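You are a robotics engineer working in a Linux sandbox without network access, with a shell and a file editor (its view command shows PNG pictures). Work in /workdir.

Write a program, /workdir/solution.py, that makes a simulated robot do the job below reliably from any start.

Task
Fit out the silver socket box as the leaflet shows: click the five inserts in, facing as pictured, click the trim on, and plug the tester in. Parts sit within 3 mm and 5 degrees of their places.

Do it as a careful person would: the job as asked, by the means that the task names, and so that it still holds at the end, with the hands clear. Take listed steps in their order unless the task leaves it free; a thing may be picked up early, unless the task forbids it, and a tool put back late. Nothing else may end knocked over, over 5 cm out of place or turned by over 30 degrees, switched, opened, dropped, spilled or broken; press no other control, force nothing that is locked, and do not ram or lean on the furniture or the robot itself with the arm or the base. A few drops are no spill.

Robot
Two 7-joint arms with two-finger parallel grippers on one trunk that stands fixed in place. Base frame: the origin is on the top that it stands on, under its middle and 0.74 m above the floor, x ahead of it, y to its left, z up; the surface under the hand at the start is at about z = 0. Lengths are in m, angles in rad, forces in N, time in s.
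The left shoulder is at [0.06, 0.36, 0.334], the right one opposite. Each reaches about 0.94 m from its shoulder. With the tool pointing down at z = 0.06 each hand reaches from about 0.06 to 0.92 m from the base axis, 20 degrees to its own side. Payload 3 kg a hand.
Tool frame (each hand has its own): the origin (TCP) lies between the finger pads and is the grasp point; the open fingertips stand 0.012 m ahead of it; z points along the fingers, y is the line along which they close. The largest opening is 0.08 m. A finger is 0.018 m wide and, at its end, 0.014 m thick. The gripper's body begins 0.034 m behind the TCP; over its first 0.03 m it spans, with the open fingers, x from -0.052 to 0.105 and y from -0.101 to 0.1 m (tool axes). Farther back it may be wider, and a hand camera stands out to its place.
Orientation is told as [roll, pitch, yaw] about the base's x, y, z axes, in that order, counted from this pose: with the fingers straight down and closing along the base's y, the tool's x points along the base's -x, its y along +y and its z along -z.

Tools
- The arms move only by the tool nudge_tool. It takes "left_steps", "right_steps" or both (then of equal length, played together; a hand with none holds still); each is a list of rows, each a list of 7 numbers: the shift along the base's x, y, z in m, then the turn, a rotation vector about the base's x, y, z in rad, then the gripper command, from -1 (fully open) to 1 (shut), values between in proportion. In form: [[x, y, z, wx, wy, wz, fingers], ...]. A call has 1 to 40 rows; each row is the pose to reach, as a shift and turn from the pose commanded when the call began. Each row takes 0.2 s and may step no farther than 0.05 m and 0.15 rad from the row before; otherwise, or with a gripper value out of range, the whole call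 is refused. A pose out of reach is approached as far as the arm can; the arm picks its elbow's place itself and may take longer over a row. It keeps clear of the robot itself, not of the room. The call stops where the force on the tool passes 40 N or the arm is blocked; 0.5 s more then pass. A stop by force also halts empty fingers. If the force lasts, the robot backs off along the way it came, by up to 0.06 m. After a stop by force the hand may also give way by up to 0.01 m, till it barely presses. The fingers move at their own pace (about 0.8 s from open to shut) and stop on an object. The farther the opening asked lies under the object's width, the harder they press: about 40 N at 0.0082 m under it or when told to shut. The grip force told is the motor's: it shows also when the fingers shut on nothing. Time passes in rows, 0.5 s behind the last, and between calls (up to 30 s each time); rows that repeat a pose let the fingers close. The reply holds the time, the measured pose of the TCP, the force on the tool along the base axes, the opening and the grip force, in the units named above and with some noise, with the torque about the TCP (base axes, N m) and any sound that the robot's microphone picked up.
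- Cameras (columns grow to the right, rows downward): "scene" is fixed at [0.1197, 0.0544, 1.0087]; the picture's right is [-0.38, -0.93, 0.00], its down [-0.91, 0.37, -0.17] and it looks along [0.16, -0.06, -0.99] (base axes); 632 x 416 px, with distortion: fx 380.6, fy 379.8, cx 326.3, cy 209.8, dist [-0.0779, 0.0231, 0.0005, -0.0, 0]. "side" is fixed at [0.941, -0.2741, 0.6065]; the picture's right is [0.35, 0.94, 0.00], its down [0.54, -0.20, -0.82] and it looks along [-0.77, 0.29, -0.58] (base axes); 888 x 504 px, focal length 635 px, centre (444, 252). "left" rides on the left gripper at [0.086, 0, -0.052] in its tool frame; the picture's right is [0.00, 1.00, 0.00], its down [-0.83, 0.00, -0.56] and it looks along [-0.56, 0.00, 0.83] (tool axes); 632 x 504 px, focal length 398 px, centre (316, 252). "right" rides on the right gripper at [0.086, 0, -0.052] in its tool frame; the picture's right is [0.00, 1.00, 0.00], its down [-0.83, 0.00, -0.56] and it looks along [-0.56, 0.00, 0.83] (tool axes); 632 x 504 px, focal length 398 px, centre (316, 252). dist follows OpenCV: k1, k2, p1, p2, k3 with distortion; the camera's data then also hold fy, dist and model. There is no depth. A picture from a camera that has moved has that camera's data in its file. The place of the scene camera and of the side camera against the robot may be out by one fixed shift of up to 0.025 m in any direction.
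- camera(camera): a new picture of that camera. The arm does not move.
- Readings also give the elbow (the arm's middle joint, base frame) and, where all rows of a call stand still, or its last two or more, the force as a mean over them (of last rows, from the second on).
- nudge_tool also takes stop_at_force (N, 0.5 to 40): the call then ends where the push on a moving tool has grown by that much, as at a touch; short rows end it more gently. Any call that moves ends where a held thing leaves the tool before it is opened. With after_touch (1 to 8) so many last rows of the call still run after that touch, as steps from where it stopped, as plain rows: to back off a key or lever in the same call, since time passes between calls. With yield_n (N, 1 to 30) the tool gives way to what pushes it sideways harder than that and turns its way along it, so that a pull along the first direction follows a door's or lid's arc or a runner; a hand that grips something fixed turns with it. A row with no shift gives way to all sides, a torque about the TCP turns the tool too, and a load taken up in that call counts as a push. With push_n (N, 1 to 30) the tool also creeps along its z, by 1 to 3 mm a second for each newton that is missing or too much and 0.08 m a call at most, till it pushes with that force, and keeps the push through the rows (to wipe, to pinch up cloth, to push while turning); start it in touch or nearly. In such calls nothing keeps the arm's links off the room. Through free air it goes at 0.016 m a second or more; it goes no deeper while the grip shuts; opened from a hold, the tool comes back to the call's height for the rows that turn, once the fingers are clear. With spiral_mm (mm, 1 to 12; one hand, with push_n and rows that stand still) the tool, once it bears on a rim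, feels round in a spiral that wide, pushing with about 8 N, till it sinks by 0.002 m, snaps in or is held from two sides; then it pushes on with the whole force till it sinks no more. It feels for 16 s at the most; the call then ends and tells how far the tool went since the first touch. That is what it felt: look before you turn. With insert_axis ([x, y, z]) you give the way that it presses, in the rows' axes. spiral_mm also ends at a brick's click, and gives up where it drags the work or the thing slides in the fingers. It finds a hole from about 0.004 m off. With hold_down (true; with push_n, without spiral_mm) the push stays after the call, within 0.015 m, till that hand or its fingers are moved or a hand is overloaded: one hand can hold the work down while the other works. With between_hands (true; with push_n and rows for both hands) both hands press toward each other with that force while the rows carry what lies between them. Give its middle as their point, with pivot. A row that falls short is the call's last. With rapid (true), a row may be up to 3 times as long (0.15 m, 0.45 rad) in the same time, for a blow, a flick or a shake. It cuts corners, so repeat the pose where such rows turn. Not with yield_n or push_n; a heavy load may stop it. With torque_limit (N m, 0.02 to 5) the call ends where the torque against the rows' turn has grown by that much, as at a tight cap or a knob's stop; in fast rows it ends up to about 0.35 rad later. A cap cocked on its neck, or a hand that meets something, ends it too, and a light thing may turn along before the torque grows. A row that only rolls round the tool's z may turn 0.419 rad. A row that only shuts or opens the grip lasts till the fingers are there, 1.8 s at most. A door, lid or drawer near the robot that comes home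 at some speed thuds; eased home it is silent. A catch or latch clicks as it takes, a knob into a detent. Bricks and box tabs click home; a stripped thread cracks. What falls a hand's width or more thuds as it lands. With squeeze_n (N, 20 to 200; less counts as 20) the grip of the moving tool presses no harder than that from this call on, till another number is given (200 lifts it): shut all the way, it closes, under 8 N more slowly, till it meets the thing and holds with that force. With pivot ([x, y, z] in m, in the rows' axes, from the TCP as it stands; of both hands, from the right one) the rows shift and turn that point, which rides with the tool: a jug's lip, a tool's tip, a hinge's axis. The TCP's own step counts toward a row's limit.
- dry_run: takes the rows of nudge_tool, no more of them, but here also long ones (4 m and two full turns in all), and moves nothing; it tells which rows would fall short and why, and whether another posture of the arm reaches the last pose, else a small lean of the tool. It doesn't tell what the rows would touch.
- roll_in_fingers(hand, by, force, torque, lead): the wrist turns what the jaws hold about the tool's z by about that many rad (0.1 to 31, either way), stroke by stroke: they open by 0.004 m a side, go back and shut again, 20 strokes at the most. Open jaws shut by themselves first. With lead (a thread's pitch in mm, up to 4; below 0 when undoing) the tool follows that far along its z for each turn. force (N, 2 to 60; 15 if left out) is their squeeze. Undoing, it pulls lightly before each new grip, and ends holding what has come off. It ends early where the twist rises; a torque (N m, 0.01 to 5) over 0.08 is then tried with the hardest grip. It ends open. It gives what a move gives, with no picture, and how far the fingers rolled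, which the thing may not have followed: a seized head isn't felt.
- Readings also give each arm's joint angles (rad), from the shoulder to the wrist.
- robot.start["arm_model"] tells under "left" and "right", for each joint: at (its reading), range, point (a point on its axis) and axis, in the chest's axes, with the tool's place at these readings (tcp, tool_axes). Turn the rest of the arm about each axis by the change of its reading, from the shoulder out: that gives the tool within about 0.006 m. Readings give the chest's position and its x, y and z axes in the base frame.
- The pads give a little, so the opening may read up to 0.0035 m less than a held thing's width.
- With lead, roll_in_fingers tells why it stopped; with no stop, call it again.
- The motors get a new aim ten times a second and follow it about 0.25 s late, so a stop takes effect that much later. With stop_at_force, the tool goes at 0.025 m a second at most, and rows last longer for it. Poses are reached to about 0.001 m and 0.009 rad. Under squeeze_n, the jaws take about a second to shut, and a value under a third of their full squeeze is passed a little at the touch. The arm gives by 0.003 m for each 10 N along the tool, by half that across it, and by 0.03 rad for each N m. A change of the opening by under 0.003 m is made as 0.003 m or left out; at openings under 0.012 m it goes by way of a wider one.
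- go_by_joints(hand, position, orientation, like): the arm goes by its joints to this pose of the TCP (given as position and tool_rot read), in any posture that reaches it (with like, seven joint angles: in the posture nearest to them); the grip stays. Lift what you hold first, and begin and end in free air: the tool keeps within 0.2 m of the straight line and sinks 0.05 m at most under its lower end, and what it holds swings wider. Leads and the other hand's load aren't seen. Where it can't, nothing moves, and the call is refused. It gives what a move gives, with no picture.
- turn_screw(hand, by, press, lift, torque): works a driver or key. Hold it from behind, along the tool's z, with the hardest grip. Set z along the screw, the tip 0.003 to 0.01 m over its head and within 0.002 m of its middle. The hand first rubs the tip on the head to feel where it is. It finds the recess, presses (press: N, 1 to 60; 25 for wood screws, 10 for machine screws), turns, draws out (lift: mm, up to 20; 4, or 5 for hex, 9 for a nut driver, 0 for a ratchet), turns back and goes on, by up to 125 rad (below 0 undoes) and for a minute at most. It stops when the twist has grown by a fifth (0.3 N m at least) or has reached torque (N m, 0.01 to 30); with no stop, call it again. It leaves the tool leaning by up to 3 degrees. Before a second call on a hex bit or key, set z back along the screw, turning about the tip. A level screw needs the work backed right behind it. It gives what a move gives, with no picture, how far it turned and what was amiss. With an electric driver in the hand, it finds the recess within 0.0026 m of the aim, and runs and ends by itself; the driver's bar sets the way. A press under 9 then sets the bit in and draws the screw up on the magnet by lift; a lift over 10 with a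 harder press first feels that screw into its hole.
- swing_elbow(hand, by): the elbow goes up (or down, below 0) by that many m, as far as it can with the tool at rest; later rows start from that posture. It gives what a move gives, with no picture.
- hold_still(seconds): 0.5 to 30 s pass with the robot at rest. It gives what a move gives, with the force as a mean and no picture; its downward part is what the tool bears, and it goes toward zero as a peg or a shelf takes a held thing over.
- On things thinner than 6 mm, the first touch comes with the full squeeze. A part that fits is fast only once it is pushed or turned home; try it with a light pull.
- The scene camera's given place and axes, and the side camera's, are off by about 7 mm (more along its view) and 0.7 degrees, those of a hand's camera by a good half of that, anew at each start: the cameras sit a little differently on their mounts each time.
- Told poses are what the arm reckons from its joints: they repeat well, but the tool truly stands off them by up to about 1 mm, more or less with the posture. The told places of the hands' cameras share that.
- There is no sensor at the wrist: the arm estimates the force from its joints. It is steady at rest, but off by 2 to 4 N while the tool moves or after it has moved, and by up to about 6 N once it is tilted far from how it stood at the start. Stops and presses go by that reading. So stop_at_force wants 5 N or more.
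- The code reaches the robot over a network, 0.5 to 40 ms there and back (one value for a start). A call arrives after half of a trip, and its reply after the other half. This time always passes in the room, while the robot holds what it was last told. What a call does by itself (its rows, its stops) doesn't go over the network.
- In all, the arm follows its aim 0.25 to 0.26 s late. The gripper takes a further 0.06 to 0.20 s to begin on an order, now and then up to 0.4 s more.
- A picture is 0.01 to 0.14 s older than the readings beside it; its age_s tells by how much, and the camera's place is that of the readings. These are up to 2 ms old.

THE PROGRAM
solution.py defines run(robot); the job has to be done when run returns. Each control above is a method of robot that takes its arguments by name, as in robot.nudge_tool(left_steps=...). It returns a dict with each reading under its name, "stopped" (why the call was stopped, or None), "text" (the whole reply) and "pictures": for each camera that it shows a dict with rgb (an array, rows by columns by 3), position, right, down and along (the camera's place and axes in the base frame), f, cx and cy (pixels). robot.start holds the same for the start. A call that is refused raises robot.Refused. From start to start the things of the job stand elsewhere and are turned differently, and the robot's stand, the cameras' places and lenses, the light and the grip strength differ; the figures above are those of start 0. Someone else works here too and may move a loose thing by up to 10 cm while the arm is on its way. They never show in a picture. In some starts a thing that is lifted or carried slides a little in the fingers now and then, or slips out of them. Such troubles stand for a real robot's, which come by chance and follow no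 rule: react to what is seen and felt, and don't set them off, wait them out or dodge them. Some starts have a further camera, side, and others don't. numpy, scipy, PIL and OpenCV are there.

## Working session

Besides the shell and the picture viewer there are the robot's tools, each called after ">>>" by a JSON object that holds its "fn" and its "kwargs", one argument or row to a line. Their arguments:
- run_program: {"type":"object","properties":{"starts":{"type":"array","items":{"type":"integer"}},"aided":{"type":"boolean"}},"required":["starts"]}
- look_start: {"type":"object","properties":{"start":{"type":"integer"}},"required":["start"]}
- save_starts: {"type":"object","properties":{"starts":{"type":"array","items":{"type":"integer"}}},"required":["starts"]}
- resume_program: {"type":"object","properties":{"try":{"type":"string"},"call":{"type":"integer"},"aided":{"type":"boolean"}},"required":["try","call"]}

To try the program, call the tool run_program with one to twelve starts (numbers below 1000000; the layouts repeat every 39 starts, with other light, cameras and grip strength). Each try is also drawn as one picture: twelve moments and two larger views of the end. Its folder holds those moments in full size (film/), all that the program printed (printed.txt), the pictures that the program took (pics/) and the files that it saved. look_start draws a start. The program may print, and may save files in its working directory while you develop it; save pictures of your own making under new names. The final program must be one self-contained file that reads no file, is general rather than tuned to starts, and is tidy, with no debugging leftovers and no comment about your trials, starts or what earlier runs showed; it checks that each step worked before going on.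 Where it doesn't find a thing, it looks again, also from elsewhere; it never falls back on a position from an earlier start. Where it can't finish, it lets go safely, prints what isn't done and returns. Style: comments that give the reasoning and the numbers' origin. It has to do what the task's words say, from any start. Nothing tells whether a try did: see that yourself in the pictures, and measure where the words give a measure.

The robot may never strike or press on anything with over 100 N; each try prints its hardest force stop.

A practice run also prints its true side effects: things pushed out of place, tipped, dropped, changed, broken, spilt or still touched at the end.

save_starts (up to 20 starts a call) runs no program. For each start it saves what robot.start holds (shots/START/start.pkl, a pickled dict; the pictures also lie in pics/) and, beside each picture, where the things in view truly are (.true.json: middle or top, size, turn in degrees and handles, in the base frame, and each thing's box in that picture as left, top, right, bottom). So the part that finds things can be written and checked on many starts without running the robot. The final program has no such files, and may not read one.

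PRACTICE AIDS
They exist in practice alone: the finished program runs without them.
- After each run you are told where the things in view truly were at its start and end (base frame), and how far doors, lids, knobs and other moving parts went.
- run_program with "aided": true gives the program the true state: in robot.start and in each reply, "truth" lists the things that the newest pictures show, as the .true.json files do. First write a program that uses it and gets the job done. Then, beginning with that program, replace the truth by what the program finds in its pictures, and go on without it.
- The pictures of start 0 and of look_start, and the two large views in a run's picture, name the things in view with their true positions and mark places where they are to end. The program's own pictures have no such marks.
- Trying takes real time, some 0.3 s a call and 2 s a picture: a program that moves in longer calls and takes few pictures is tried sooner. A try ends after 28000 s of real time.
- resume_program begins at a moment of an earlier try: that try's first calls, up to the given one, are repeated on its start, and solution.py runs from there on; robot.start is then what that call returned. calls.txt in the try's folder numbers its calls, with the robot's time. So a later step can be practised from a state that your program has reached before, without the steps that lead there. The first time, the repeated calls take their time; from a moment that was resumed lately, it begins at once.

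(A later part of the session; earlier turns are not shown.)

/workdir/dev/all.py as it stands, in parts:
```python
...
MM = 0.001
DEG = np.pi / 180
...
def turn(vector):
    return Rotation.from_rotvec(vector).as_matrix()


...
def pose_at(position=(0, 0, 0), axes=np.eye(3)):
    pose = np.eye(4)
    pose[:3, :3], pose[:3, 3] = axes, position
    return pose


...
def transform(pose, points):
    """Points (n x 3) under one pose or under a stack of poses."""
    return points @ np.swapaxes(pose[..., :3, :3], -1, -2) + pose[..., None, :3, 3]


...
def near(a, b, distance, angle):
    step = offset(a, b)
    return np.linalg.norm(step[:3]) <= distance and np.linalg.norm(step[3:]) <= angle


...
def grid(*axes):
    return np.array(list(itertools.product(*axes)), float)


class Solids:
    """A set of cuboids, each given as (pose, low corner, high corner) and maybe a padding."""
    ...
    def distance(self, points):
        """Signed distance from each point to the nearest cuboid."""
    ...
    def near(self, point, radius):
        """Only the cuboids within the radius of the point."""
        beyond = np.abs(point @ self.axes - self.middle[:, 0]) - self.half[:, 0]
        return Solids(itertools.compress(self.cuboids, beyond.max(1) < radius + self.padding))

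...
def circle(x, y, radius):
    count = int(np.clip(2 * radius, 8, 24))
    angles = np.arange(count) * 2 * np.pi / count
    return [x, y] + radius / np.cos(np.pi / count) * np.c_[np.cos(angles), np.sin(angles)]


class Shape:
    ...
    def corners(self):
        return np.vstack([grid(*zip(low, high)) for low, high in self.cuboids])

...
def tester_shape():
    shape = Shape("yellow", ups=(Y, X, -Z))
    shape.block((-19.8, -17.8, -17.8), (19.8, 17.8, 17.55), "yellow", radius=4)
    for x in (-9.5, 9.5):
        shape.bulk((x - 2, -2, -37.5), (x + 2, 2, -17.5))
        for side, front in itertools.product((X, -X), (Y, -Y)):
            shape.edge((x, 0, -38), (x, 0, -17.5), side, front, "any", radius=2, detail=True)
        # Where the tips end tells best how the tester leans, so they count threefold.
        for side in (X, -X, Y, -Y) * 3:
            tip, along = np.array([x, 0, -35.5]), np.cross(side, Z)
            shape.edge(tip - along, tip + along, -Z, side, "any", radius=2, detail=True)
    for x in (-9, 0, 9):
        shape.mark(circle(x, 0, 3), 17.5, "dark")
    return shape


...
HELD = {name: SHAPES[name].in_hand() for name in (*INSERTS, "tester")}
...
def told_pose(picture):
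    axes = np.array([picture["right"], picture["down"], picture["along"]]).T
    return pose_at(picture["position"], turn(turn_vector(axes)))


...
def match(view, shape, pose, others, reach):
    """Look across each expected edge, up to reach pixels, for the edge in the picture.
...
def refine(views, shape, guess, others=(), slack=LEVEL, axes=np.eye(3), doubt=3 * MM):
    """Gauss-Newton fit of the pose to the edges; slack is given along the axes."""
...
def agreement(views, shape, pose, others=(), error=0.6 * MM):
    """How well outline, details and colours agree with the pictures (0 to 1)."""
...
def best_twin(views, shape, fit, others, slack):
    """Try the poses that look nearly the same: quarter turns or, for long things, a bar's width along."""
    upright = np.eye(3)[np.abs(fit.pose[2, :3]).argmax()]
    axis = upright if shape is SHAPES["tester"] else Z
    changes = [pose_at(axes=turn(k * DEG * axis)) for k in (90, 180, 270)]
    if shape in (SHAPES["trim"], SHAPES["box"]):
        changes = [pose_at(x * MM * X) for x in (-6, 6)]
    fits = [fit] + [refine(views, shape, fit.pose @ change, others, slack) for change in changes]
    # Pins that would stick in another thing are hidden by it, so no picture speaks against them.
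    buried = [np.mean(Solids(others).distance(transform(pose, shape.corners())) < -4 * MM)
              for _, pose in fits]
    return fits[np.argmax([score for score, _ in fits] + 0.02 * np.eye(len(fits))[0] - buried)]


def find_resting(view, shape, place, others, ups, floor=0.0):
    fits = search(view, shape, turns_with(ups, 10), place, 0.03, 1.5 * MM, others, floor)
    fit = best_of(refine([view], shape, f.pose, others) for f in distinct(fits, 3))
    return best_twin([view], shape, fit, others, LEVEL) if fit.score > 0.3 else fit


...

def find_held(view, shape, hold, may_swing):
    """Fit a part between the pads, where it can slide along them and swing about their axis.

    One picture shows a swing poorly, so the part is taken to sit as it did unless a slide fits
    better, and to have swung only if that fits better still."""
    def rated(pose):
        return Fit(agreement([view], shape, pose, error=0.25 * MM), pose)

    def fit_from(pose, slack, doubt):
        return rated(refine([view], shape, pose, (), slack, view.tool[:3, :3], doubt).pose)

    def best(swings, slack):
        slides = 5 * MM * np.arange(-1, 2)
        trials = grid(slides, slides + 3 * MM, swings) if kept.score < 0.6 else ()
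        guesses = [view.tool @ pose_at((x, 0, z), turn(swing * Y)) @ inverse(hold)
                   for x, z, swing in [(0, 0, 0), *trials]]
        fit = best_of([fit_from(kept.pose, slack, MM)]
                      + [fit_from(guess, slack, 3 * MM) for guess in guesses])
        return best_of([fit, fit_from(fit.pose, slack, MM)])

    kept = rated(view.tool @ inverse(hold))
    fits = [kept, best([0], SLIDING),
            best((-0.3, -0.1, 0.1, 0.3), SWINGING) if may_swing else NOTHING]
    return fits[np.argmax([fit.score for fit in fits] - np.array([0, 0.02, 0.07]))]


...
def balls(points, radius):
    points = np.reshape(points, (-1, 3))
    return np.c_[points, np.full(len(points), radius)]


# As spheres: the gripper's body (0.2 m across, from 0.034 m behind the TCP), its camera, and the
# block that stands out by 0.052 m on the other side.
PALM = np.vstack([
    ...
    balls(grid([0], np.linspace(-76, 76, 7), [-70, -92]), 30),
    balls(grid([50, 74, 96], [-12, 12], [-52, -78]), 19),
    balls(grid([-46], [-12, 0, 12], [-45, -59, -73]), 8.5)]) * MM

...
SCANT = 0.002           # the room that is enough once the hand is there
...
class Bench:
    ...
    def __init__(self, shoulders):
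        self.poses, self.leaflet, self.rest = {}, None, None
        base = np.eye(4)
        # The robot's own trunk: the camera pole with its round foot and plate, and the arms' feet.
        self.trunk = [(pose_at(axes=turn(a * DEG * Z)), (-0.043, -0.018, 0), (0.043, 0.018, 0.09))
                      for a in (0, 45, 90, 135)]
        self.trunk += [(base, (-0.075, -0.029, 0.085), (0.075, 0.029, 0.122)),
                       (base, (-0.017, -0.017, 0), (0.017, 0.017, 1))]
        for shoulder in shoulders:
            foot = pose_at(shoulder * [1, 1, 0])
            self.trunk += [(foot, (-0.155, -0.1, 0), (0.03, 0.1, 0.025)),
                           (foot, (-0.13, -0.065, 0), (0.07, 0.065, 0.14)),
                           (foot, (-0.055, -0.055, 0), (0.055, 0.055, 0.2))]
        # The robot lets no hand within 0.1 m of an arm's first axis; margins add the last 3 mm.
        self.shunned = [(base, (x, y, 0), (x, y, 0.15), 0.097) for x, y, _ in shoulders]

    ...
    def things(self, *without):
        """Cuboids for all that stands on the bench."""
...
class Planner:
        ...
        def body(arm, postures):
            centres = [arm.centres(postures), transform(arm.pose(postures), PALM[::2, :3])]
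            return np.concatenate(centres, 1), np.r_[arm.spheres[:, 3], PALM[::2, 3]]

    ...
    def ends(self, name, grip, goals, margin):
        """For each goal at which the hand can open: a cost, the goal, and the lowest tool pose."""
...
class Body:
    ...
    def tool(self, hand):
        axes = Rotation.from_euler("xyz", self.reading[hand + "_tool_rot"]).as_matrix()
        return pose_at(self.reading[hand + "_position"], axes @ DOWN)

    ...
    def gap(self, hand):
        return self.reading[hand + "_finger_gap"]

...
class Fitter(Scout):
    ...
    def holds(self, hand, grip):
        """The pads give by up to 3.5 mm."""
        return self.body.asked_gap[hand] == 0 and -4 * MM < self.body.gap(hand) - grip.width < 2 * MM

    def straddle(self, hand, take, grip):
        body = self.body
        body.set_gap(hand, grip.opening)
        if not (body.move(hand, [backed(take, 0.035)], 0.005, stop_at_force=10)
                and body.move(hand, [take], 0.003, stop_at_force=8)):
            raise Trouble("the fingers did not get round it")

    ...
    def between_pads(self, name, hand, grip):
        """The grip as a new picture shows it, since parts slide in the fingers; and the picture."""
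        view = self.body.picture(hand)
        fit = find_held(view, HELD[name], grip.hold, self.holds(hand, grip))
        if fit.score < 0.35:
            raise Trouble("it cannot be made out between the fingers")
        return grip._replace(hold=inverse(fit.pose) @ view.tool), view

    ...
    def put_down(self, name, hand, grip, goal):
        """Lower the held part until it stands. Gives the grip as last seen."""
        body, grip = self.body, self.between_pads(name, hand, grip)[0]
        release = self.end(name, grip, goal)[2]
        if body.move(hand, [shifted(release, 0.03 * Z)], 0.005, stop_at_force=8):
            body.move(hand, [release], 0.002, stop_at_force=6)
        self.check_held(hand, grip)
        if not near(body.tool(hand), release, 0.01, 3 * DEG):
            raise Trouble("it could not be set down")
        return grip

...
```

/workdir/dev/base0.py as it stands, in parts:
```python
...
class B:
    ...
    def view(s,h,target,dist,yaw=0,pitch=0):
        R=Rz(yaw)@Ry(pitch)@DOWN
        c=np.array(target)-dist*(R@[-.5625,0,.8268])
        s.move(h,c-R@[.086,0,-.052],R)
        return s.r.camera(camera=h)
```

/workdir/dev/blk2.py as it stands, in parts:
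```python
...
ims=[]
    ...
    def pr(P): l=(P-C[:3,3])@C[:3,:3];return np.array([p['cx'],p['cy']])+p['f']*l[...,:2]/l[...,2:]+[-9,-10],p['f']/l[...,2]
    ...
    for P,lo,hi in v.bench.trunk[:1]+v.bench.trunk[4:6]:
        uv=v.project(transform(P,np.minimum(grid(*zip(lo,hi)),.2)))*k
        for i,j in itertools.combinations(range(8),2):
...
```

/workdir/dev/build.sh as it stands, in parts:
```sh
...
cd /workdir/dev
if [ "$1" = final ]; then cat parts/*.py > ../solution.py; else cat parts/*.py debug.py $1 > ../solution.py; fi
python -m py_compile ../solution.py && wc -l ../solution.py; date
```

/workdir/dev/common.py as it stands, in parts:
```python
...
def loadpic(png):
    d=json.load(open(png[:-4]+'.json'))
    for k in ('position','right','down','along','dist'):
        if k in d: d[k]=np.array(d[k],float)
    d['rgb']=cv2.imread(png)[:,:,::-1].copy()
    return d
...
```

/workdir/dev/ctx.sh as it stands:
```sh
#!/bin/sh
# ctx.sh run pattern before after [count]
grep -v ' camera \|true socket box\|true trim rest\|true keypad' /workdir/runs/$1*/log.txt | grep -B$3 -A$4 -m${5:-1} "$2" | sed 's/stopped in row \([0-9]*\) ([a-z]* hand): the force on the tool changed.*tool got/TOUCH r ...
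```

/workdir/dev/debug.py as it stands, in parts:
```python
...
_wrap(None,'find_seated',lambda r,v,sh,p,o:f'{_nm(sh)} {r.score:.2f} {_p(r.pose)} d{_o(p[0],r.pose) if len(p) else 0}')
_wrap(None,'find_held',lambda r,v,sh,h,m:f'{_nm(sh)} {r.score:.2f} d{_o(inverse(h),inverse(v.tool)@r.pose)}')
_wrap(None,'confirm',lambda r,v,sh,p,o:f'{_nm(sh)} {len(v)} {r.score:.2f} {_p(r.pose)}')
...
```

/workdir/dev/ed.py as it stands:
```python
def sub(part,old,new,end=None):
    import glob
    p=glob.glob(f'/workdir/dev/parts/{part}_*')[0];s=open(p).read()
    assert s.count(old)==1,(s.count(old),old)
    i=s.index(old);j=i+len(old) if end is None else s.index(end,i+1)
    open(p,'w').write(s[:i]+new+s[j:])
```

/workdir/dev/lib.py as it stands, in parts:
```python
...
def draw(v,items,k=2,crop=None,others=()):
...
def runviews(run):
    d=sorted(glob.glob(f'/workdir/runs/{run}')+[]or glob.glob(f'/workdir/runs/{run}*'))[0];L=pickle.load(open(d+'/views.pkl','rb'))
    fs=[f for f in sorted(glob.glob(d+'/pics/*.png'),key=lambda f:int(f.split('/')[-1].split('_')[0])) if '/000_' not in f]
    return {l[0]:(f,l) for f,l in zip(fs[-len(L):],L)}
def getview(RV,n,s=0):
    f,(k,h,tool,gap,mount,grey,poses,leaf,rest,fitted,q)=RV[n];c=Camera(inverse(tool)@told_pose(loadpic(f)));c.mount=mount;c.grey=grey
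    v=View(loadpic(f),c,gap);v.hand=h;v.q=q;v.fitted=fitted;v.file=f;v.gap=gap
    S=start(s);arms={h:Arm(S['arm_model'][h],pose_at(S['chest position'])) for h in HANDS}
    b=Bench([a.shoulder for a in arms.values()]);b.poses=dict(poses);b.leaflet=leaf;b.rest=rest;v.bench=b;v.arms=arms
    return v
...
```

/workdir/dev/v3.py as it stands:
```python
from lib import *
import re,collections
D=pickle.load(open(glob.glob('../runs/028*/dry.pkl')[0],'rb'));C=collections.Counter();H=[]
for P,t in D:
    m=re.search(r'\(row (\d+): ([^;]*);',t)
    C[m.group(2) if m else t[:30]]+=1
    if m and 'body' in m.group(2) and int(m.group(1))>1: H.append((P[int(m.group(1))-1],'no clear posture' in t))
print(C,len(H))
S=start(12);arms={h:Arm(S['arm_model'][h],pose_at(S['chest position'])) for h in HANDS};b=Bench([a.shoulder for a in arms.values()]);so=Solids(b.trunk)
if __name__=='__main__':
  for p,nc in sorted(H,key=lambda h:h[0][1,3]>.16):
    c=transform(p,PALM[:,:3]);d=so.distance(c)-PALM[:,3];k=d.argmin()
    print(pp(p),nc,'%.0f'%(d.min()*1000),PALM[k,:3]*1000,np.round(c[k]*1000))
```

View /workdir/v/blk.png

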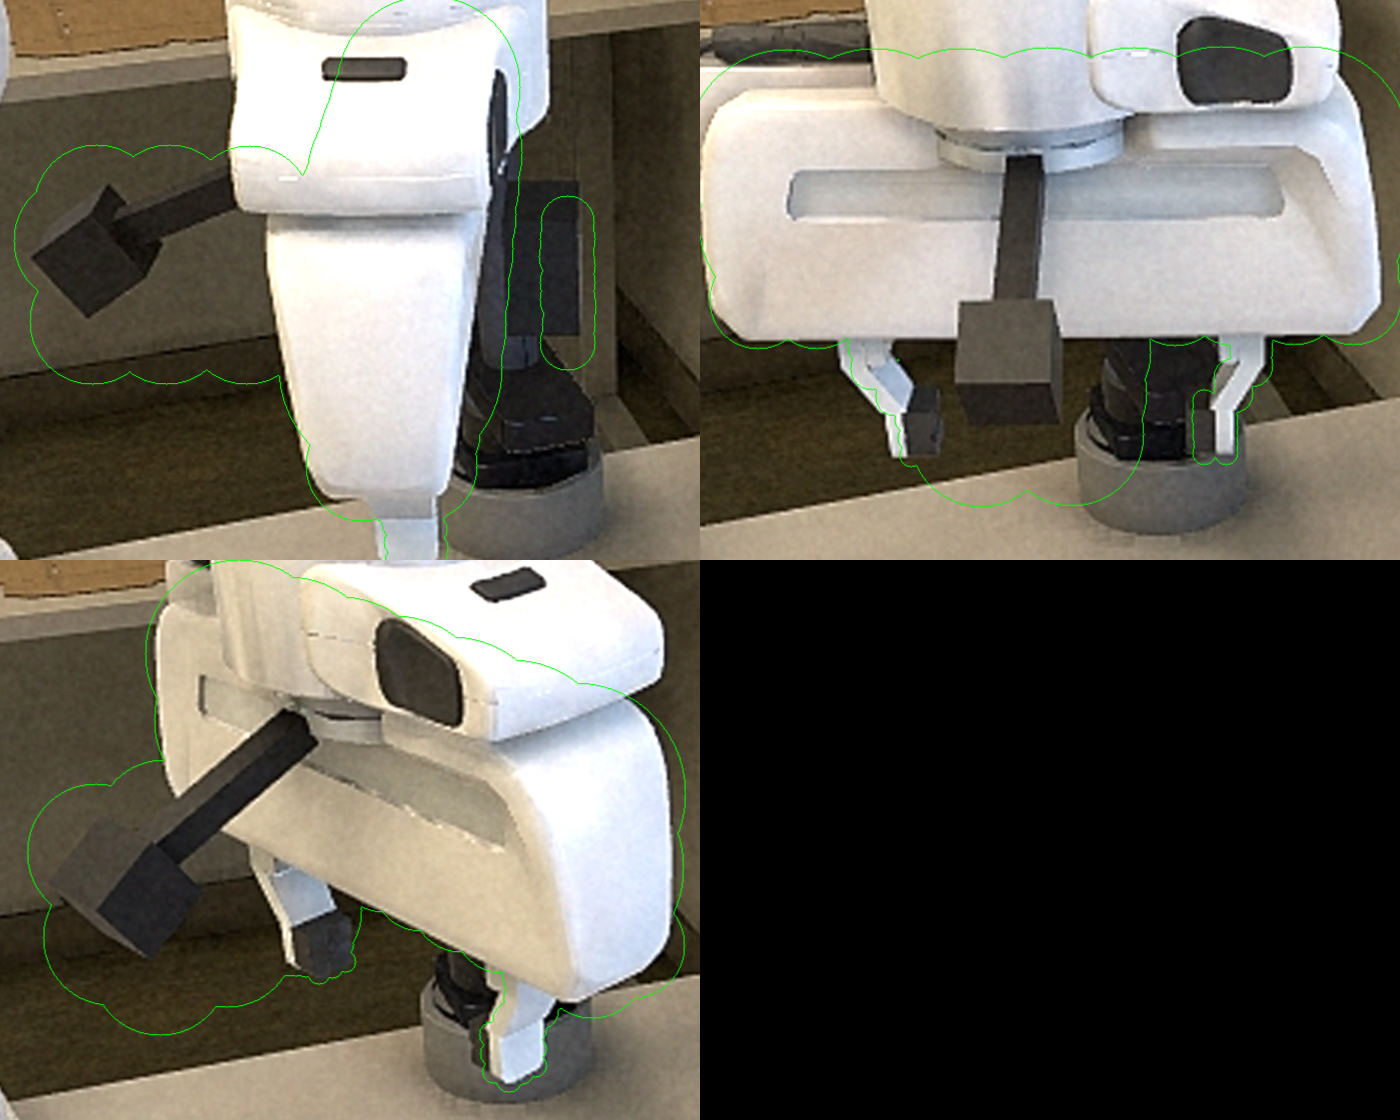

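View /workdir/v/pole.png

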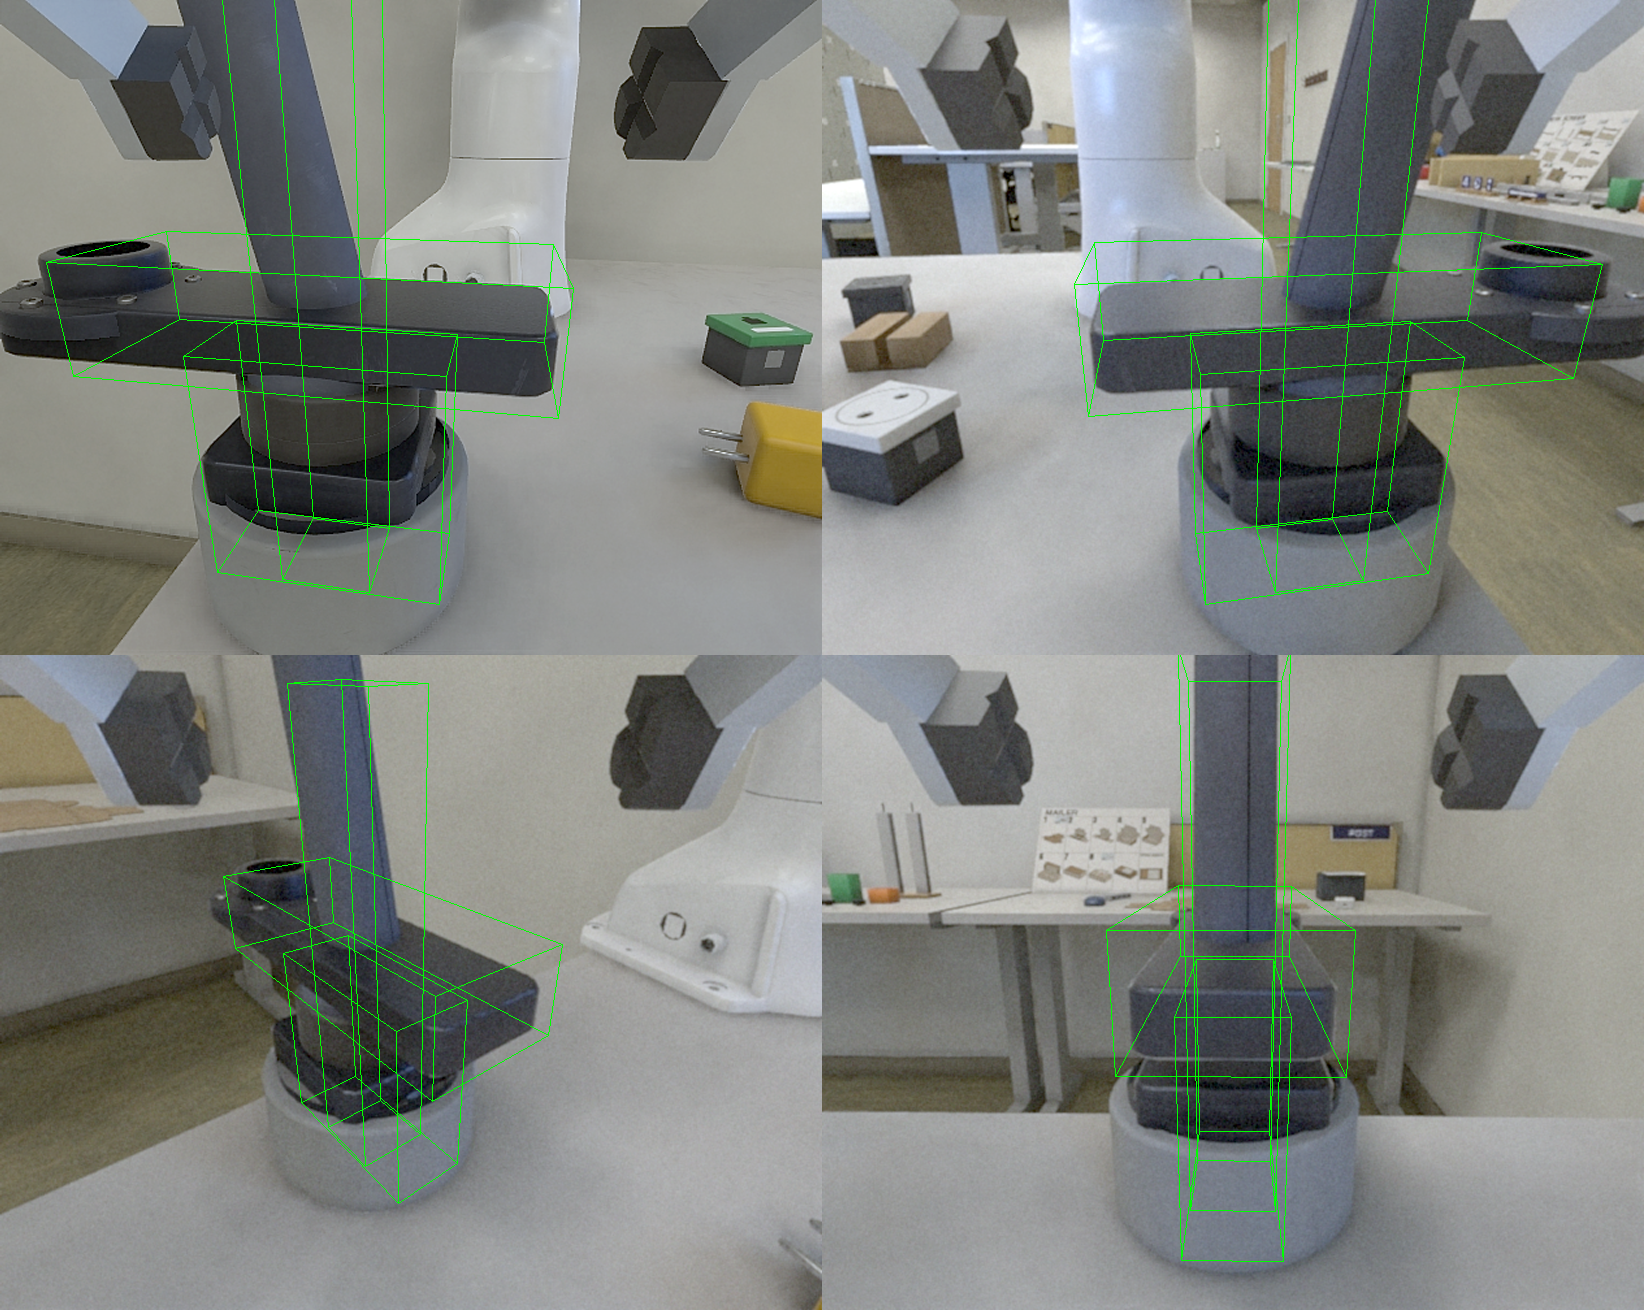

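```bash
cd /workdir/dev; python - <<'E'
from ed import sub
sub('d','''# As spheres: the gripper's body (0.2 m across, from 0.034 m behind the TCP), its camera, and the
# block that stands out by 0.052 m on the other side.''','''# As spheres: the gripper's body (0.2 m across, from 0.034 m behind the TCP), its camera, the
# camera's strut, and the block that stands out by 0.052 m on the other side.''')
sub('d','''    balls(grid([50, 74, 96], [-12, 12], [-52, -78]), 19),
''','''    balls((92, 0, -61), 22),
    balls(np.linspace((72, 0, -75), (36, 0, -95), 4), 10),
''')
sub('e','''        self.trunk += [(base, (-0.075, -0.029, 0.085), (0.075, 0.029, 0.122)),
                       (base, (-0.017, -0.017, 0), (0.017, 0.017, 1))]''','''        self.trunk += [(base, (-0.11, -0.025, 0.088), (0.074, 0.025, 0.108)),
                       (pose_at(0.1 * Z, turn(-10 * DEG * Y)), (-0.02, -0.017, 0), (0.02, 0.017, 1))]''')
s=open('blk2.py').read()
s=s.replace("np.minimum(grid(*zip(lo,hi)),.2)","np.minimum(grid(*zip(lo,hi)),.11)")
s+='''
o=[]
for c in ('scene','side'):
    p=loadpic(f'/workdir/shots/0/pics/000_{c}.png');C=told_pose(p);im=p['rgb'][:,:,::-1].copy()
    P,lo,hi=v.bench.trunk[5]
    for u in pr(transform(P,grid((-.02,.02),(-.017,.017),np.linspace(0,.7,30))))[0]-[-9,-10]: cv2.circle(im,tuple(u.astype(int).tolist()),1,(0,255,0),-1)
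    o.append(cv2.resize(im,(822,500)))
cv2.imwrite('../v/pole.png',np.vstack([np.hstack(ims[:2]),np.hstack(o)]))
'''
open('blk2.py','w').write(s)
E
python blk2.py; python t2.py 5 12 13; python why5.py 5:test | head -8
```

```text
5 red :r15/15  whit:r25/25+  blac:r0/0  blue:r0/0+  gree:r15/15+  trim:r0/0  test:r45/45 l25/65  8s
12 red :l15/15  whit:r0/0  blac:l0/0  blue:r15/15  gree:r0/0+  trim:r0/0+  test:r15/15 l45/45+  12s
13 red :r0/0+  whit:r15/15  blac:l15/15  blue:l35/35  gree:r0/0  trim:r0/0  test:r0/0 r45/45  9s
lean 45 back [ 0.49 -0.51] cam [-0.49  0.51] palm 12 | l sol 47 self 179 twin 120(19, 2) stop 0.70 | r sol 47 self 142 twin 196(15, 0) stop 0.32
lean 55 back [ 0.57 -0.59] cam [-0.4   0.41] palm 10 | l sol 37 self 224 twin 61(15, 2) stop 0.81 | r sol 37 self 115 twin 225(38, 0) stop 0.38
lean 35 back [ 0.4  -0.41] cam [-0.57  0.59] palm 9 | l sol 44 self 154 twin 110(19, 2) stop 0.61 | r sol 44 self 135 twin 165(15, 0) stop 0.34
lean 45 back [0.51 0.49] cam [-0.51 -0.49] palm 8 | l sol 41 self 114 twin 219(15, 2) stop 0.38 | r sol 41 self 187 twin 123(15, 0) stop 0.74
lean 55 back [0.59 0.57] cam [-0.41 -0.4 ] palm 7 | l sol 28 self 115 twin 236(38, 2) stop 0.38 | r sol 28 self 201 twin 115(15, 0) stop 0.81
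lean 25 back [ 0.29 -0.3 ] cam [-0.63  0.65] palm 2 | l sol 34 self 122 twin 111(19, 2) stop 0.50 | r sol 34 self 138 twin 130(15, 0) stop 0.37
lean 35 back [0.41 0.4 ] cam [-0.59 -0.57] palm 2 | l sol 30 self 57 twin 217(38, 2) stop 0.24 | r sol 30 self 189 twin 90(15, 0) stop 0.59
lean 35 back [0.41 0.4 ] cam [0.59 0.57] palm 1 | l sol 44 self 143 twin 169(15, 2) stop 0.33 | r sol 44 self 190 twin 100(15, 0) stop 0.61
```

View /workdir/v/pole.png

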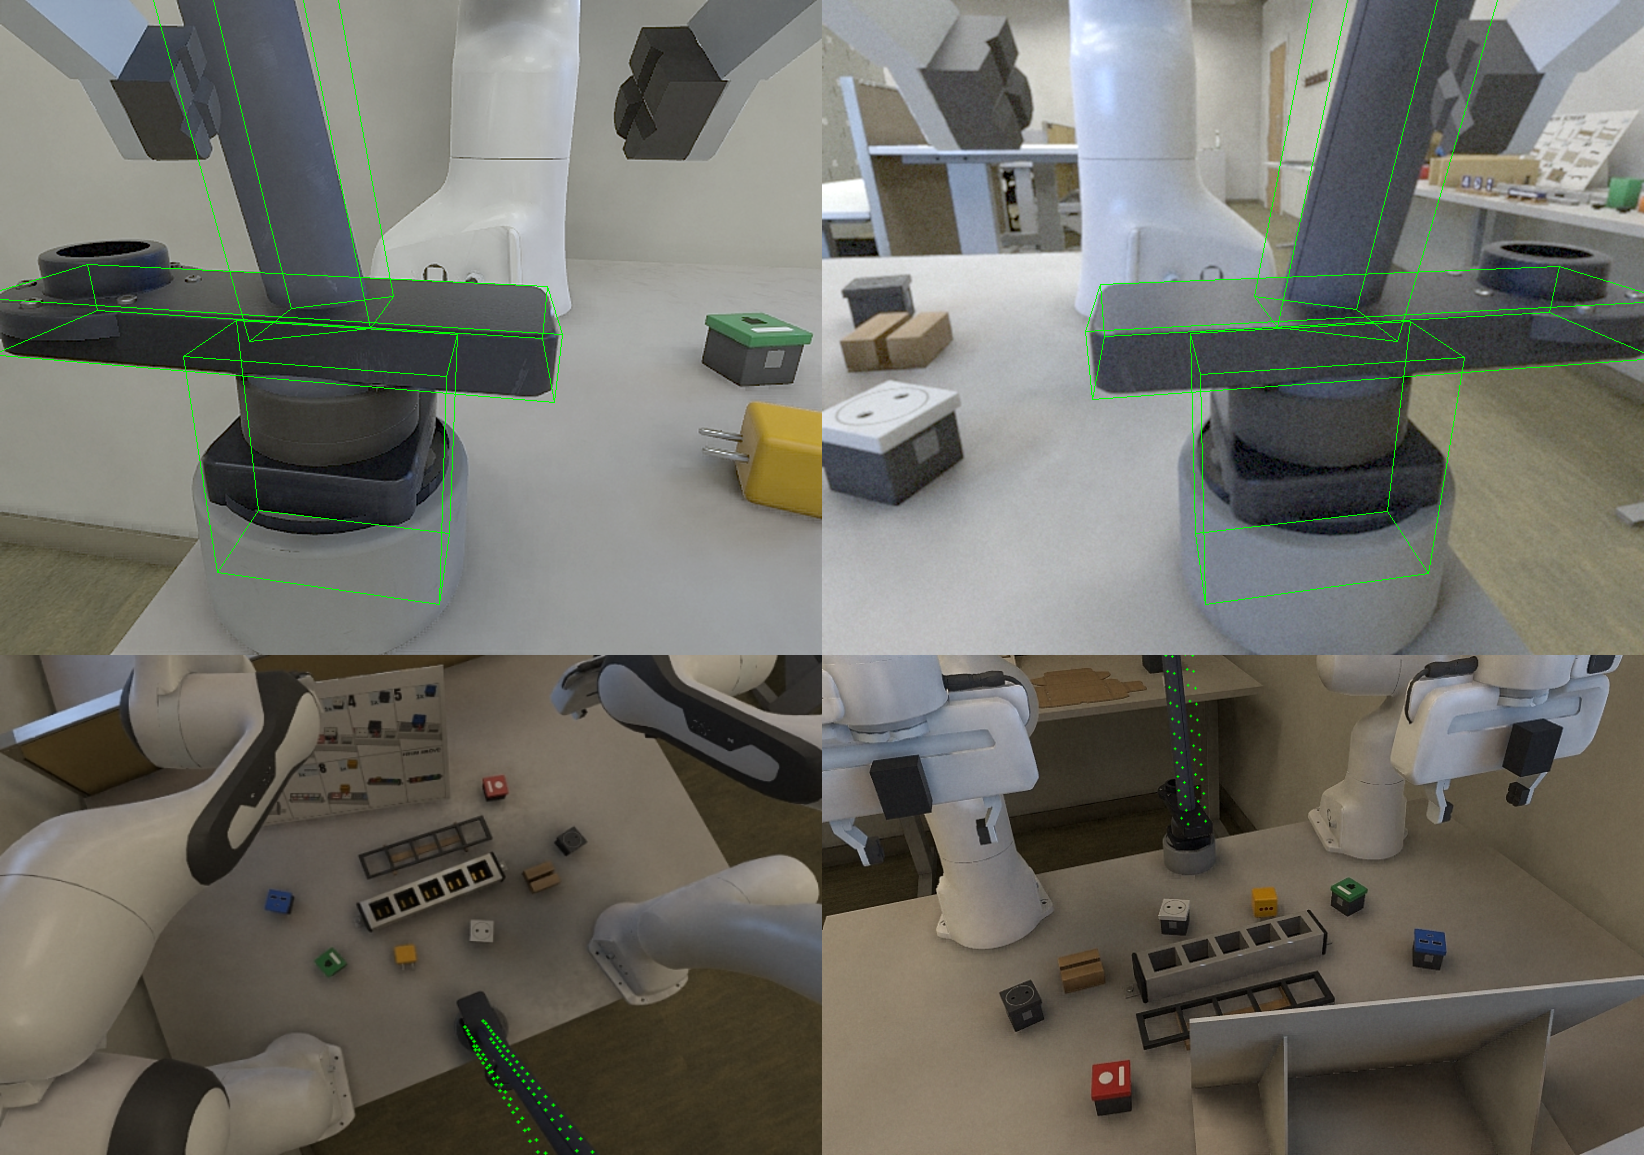

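```bash
cd /workdir/dev; ./ctx.sh 032_start12 'cannot be made out' 16 3; cat > u7.py <<'E'
from lib import *
RV=runviews('032_start24');T=pose_at([.2313,-.114,.0178],Rotation.from_euler('xyz',[90,0,-166.5],degrees=True).as_matrix())
ims=[]
for n in (228,232,236,240,244,266):
    v=getview(RV,n);ims.append(draw(v,[('tester',T)],k=2 if n in(232,244,266) else 4,crop=520))
cv2.imwrite('../v/a.png',np.vstack([np.hstack(ims[:3]),np.hstack(ims[3:])]))
E
python u7.py
```

```text
find green insert False 0.00 None 
find green insert False 0.00 None 
find black insert False 0.24 [246.1 77.9 19. 0. -0. 3.5] 
find black insert False 0.86 [ 349.7 -188.1 18.9 -0. -0. -72.8] 
find black insert False 0.81 [ 351. -187.3 19. 0. -0. 107.1] 
find black insert False 0.85 [ 351.4 -186.9 19. -0. 0. -72.6] 
===== red insert
next_move red insert left take [ 102.7 -189.6 38.8 -180. 15. 56.8] goal [299.9 179.1 31. 0. 0. -90.1] slack 0.018000000000000002 open 0.061 
 #31 t64 go_by l [221.7 -90. 165.3] [ 1.1 -3.9 -124.4] F [1.2 1.4 0.4] gap 79.9 dq 0.02
 #32 t66 go_by l [ 112.9 -173.4 111.3] [ -0.1 -14.9 -123.2] F [ 0. -0.4 0.6] gap 79.9 dq 0.03
refit red insert 0.96 [ 101.4 -191.3 19. -0. 0. -32.8] d[-0.9 -1.1 0.1 -0.1 0.1 0.4] 
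 #34 t67 nudge l [ 113.1 -173.3 111.4] [ -0.1 -15. -123.3] F [ 0. -0.5 0.5] gap 61.0 
 #35 t69 nudge l [ 107. -183. 72.4] [ -0.1 -15. -122.9] F [-0.2 1. 1.6] gap 61.0 
 true red breaker insert (0.086, -0.119, 0.019, -36.0, 0)
 #36 t72 nudge l [ 101.8 -190.4 39.4] [ -0.1 -14.9 -122.4] F [0.5 1.5 1.9] gap 61.0 
find_held red insert 0.03 d[ 0. 0. -0. 0. -0. 0.] 
TROUBLE it cannot be made out between the fingers
 #38 t75 nudge l [ 110.8 -177.5 97.3] [ -0.1 -14.9 -122.4] F [0.4 0.2 0.2] gap 61.0 
 #39 t77 go_by l [ 162.1 -130.3 235. ] [ 0.2 -0.8 -135. ] F [-2.4 0.1 1. ] gap 61.0 dq 0.01
 #40 t79 nudge l [ 162.1 -130.4 235. ] [ 0.2 -0.8 -135. ] F [-2.2 0.3 1.1] gap 79.9 
```

View /workdir/v/a.png

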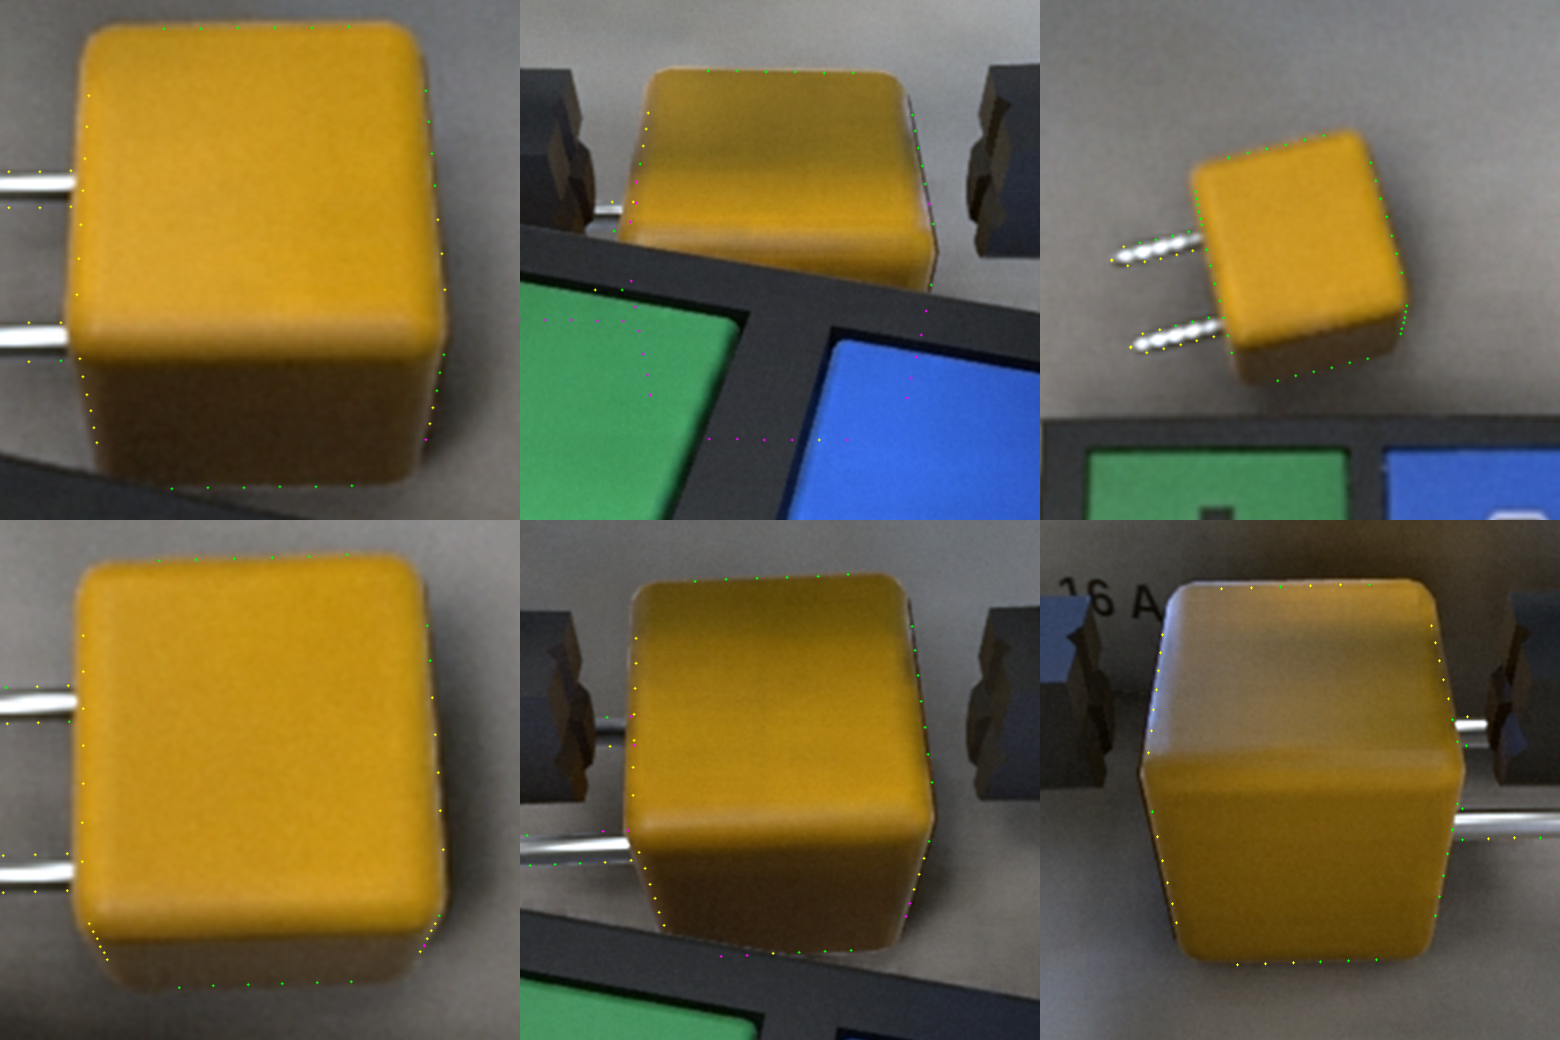

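```bash
cd /workdir/dev; python - <<'E'
from ed import sub
sub('b','(-19.8, -17.8, -17.8)','(-19.8, -17.8, -18.1)')
sub('c','def find_held(view, shape, hold, may_swing):','def find_held(view, shape, hold, others, may_swing):')
sub('c','agreement([view], shape, pose, error=0.25 * MM)','agreement([view], shape, pose, others, 0.25 * MM)')
sub('c','refine([view], shape, pose, (), slack, view.tool','refine([view], shape, pose, others, slack, view.tool')
sub('g','''        fit = find_held(view, HELD[name], grip.hold, self.holds(hand, grip))
''','''        others = Solids(self.bench.things(name)).near(view.tool[:3, 3], 0.1).cuboids
        fit = find_held(view, HELD[name], grip.hold, others, self.holds(hand, grip))
''')
sub('g','''        body, grip = self.body, self.between_pads(name, hand, grip)[0]
''','''        body = self.body
        seen = grip if grip.crooked else self.between_pads(name, hand, grip)[0]
        if self.planner.ends(name, seen, [goal], SCANT):
            grip = seen
''')
sub('g','''        """The pads give by up to 3.5 mm."""
        return self.body.asked_gap[hand] == 0 and -4 * MM < self.body.gap(hand) - grip.width < 2 * MM
''','''        """The pads give by up to 3.5 mm. In a crooked grip a block may twist to its least width."""
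        least = (35 * MM if grip.crooked else grip.width) - 4 * MM
        return self.body.asked_gap[hand] == 0 and least < self.body.gap(hand) < grip.width + 2 * MM
''')
sub('c','''    # Pins that would stick in another thing''','''
    def merit(fit):
        # No picture speaks against pins that would be hidden or would stick in another thing.
        shown = sum(len(match(view, shape, fit.pose, others, 2).edges) for view in views)
        buried = np.mean(Solids(others).distance(transform(fit.pose, shape.corners())) < -4 * MM)
        return (fit.score + 0.02 * (fit is fits[0]) - buried - 0.3) * shown

    return max(fits, key=merit)


''',end='def find_resting')
s=open('debug.py').read();s=s.replace("lambda r,v,sh,h,m:","lambda r,v,sh,h,o,m:");open('debug.py','w').write(s)
E
./ctx.sh 032_start5 'no way to carry' 12 0; ./ctx.sh 032_start13 'no way to carry' 12 0; cat v1.py | head -40; ls -t v?.py u?.py; head -c 900 v4.py
```

```text
next_move red insert right take [ 236.6 -128.1 38.8 -180. -15. -137.2] goal [249.2 279.1 31. 0. 0. -89.8] slack 0.018000000000000002 open 0.061 (1.1s)
 #30 t66 go_by l [293.6 103. 296.9] [ 0.2 4.3 140. ] F [-2. 0.7 -2.2] gap 79.9 dq 0.02
 #31 t69 go_by l [318.8 294.7 142.8] [ -46. 22.3 -121.3] F [-0.3 2.3 -1.9] gap 79.9 dq 0.05
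 #32 t71 go_by l [370.2 359.7 439.4] [ 0. -0.3 -0.1] F [-0.5 -0.5 -1. ] gap 79.9 dq 0.00
 #33 t74 go_by r [ 381.6 -297. 185.8] [-25.3 20.9 9.7] F [1.2 0.1 1.5] gap 79.9 dq 0.04
 #34 t76 go_by r [ 251.1 -114.6 111.3] [-0.2 15.1 42.8] F [0.4 0.8 0.8] gap 79.9 dq 0.03
refit stand 0.80 [194.9 -44.6 12.5 -0. -0. -90.2] d[ 0.5 0.5 0.1 -0. -0. -0.6] 
refit red insert 0.94 [ 236.4 -128.6 19. 0. 0. 43.2] d[0.3 0. 0.1 0. 0. 0.3] 
 #36 t78 nudge r [ 251.2 -114.9 111.1] [-0.2 15.1 42.7] F [0.4 0.9 0.8] gap 61.1 
 #37 t80 nudge r [ 243.4 -122.3 72.4] [ 0. 15. 43.1] F [ 0.8 0.7 -0.3] gap 61.1 
 #38 t83 nudge r [ 236.6 -127.5 39.7] [ 0.1 15. 43.1] F [-0.2 0.8 1.1] gap 61.1 
find_held red insert 0.81 d[-0.3 -0.5 1.5 -0. -0. 0. ] 
TROUBLE no way to carry it
find_seated black insert 0.90 [250.6 127. 30.2 0. -0. -89.9] d[-0. 0.3 -0.8 -0. -0. 0. ] 
===== blue insert
next_move blue insert left take [ 236.6 396.1 38.5 180. -35. -152.2] goal [250.6 74.7 31. 0. 0. -89.9] slack 0.018000000000000002 open 0.061 
 #134 t277 go_by r [ 370.6 -360.8 439.1] [ 0.3 0. -0.1] F [ 1.2 -0.4 -0.1] gap 79.6 dq 0.01
 #135 t279 go_by l [367.8 414. 246.2] [ 8.4 18.4 16.7] F [2.6 1.3 1.2] gap 53.2 dq 0.04
 #136 t281 go_by l [274.2 415.9 100.4] [ 0.4 35. 28. ] F [1.6 2.6 1.5] gap 53.2 dq 0.03
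 #137 t282 nudge l [274.3 416. 100.4] [-0.1 35.3 27.7] F [2. 2. 1.4] gap 80.0 
refit blue insert 0.90 [ 234.1 394.1 19. 0. 0. -152.2] d[-0.9 -1.3 -0. -0. 0. 0. ] 
 #139 t284 nudge l [274.3 416. 100.4] [-0.1 35.3 27.7] F [1.9 2.1 1.5] gap 60.8 
 #140 t286 nudge l [253.7 404.5 66.8] [ 0. 34.5 27.8] F [1.2 1. 0.9] gap 60.8 
 #141 t289 nudge l [235.4 394.7 38.6] [ 0.3 35.1 27.9] F [0.8 0.7 1.4] gap 60.8 
find_held blue insert 0.85 d[-0.3 -1.1 -0.5 0. 0. 0. ] 
TROUBLE no way to carry it
import lib
from lib import *
for d in sorted(glob.glob('../runs/019*')+glob.glob('../runs/02[34]*')):
    s=int(d.split('start')[1])
    if len(sys.argv)>1 and not any(a in d for a in sys.argv[1:]): continue
    RV=runviews(d.split('/')[-1]);ks=sorted(RV)
    VV=[getview(RV,k,s) for k in ks[4:12]];VV=[v for v in VV if len(v.bench.poses)==1]
    for h in HANDS:
      V=[v for v in VV if v.hand==h]
      if len(V)<2: continue
      print(d[8:],h[0],end='')
      for lib.WEIGHT in (1,.1,.03):
        for v in V: v.camera=V[0].camera;v.camera.mount=np.eye(4)
        box=pose_at(np.r_[np.round(V[0].bench.poses['box'][:2,3]/.025)*.025,.042],FACING)
        f=calibrate(V,box)
        print(' | %.2f'%f.score,np.round(offset(box,f.pose)*np.repeat([1000,1/DEG],3),1)[[0,1,3,4,5]],pp(V[0].camera.mount),end='')
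      print()
u7.py
v4.py
v3.py
v1.py
v2.py
u1.py
u6.py
u4.py
u5.py
u3.py
u2.py
from v3 import *
rows=[]
for p,nc in H:
    if p[1,3]<.16: continue
    B=np.vstack([PALM,finger_balls(.08),balls(grid([0],[0],[-.125,-.16,-.2]),.045)])
    c=transform(p,B[:,:3]);r=np.hypot(c[:,0]-.06,c[:,1]-.36)-B[:,3]
    cam=B[:,0]>.04;r2=r+cam*.02;k=r2.argmin()
    rows.append((np.degrees(np.arctan2(c[k,1]-.36,c[k,0]-.06)),c[k,2]*1000,r[k]*1000,cam[k]*1+2*(k>=len(PALM))))
R=np.array(rows)
for kind in (0,1,2):
  for z0,z1 in ((0,90),(90,120),(120,150),(150,180),(180,300)):
    for a0,a1 in ((-180,-80),(-80,-45),(-45,30)):
        m=(R[:,3]==kind)&(R[:,1]>=z0)&(R[:,1]<z1)&(R[:,0]>=a0)&(R[:,0]<a1)
        if m.any(): print(kind,z0,a0,np.sort(R[m,2]).round())
```

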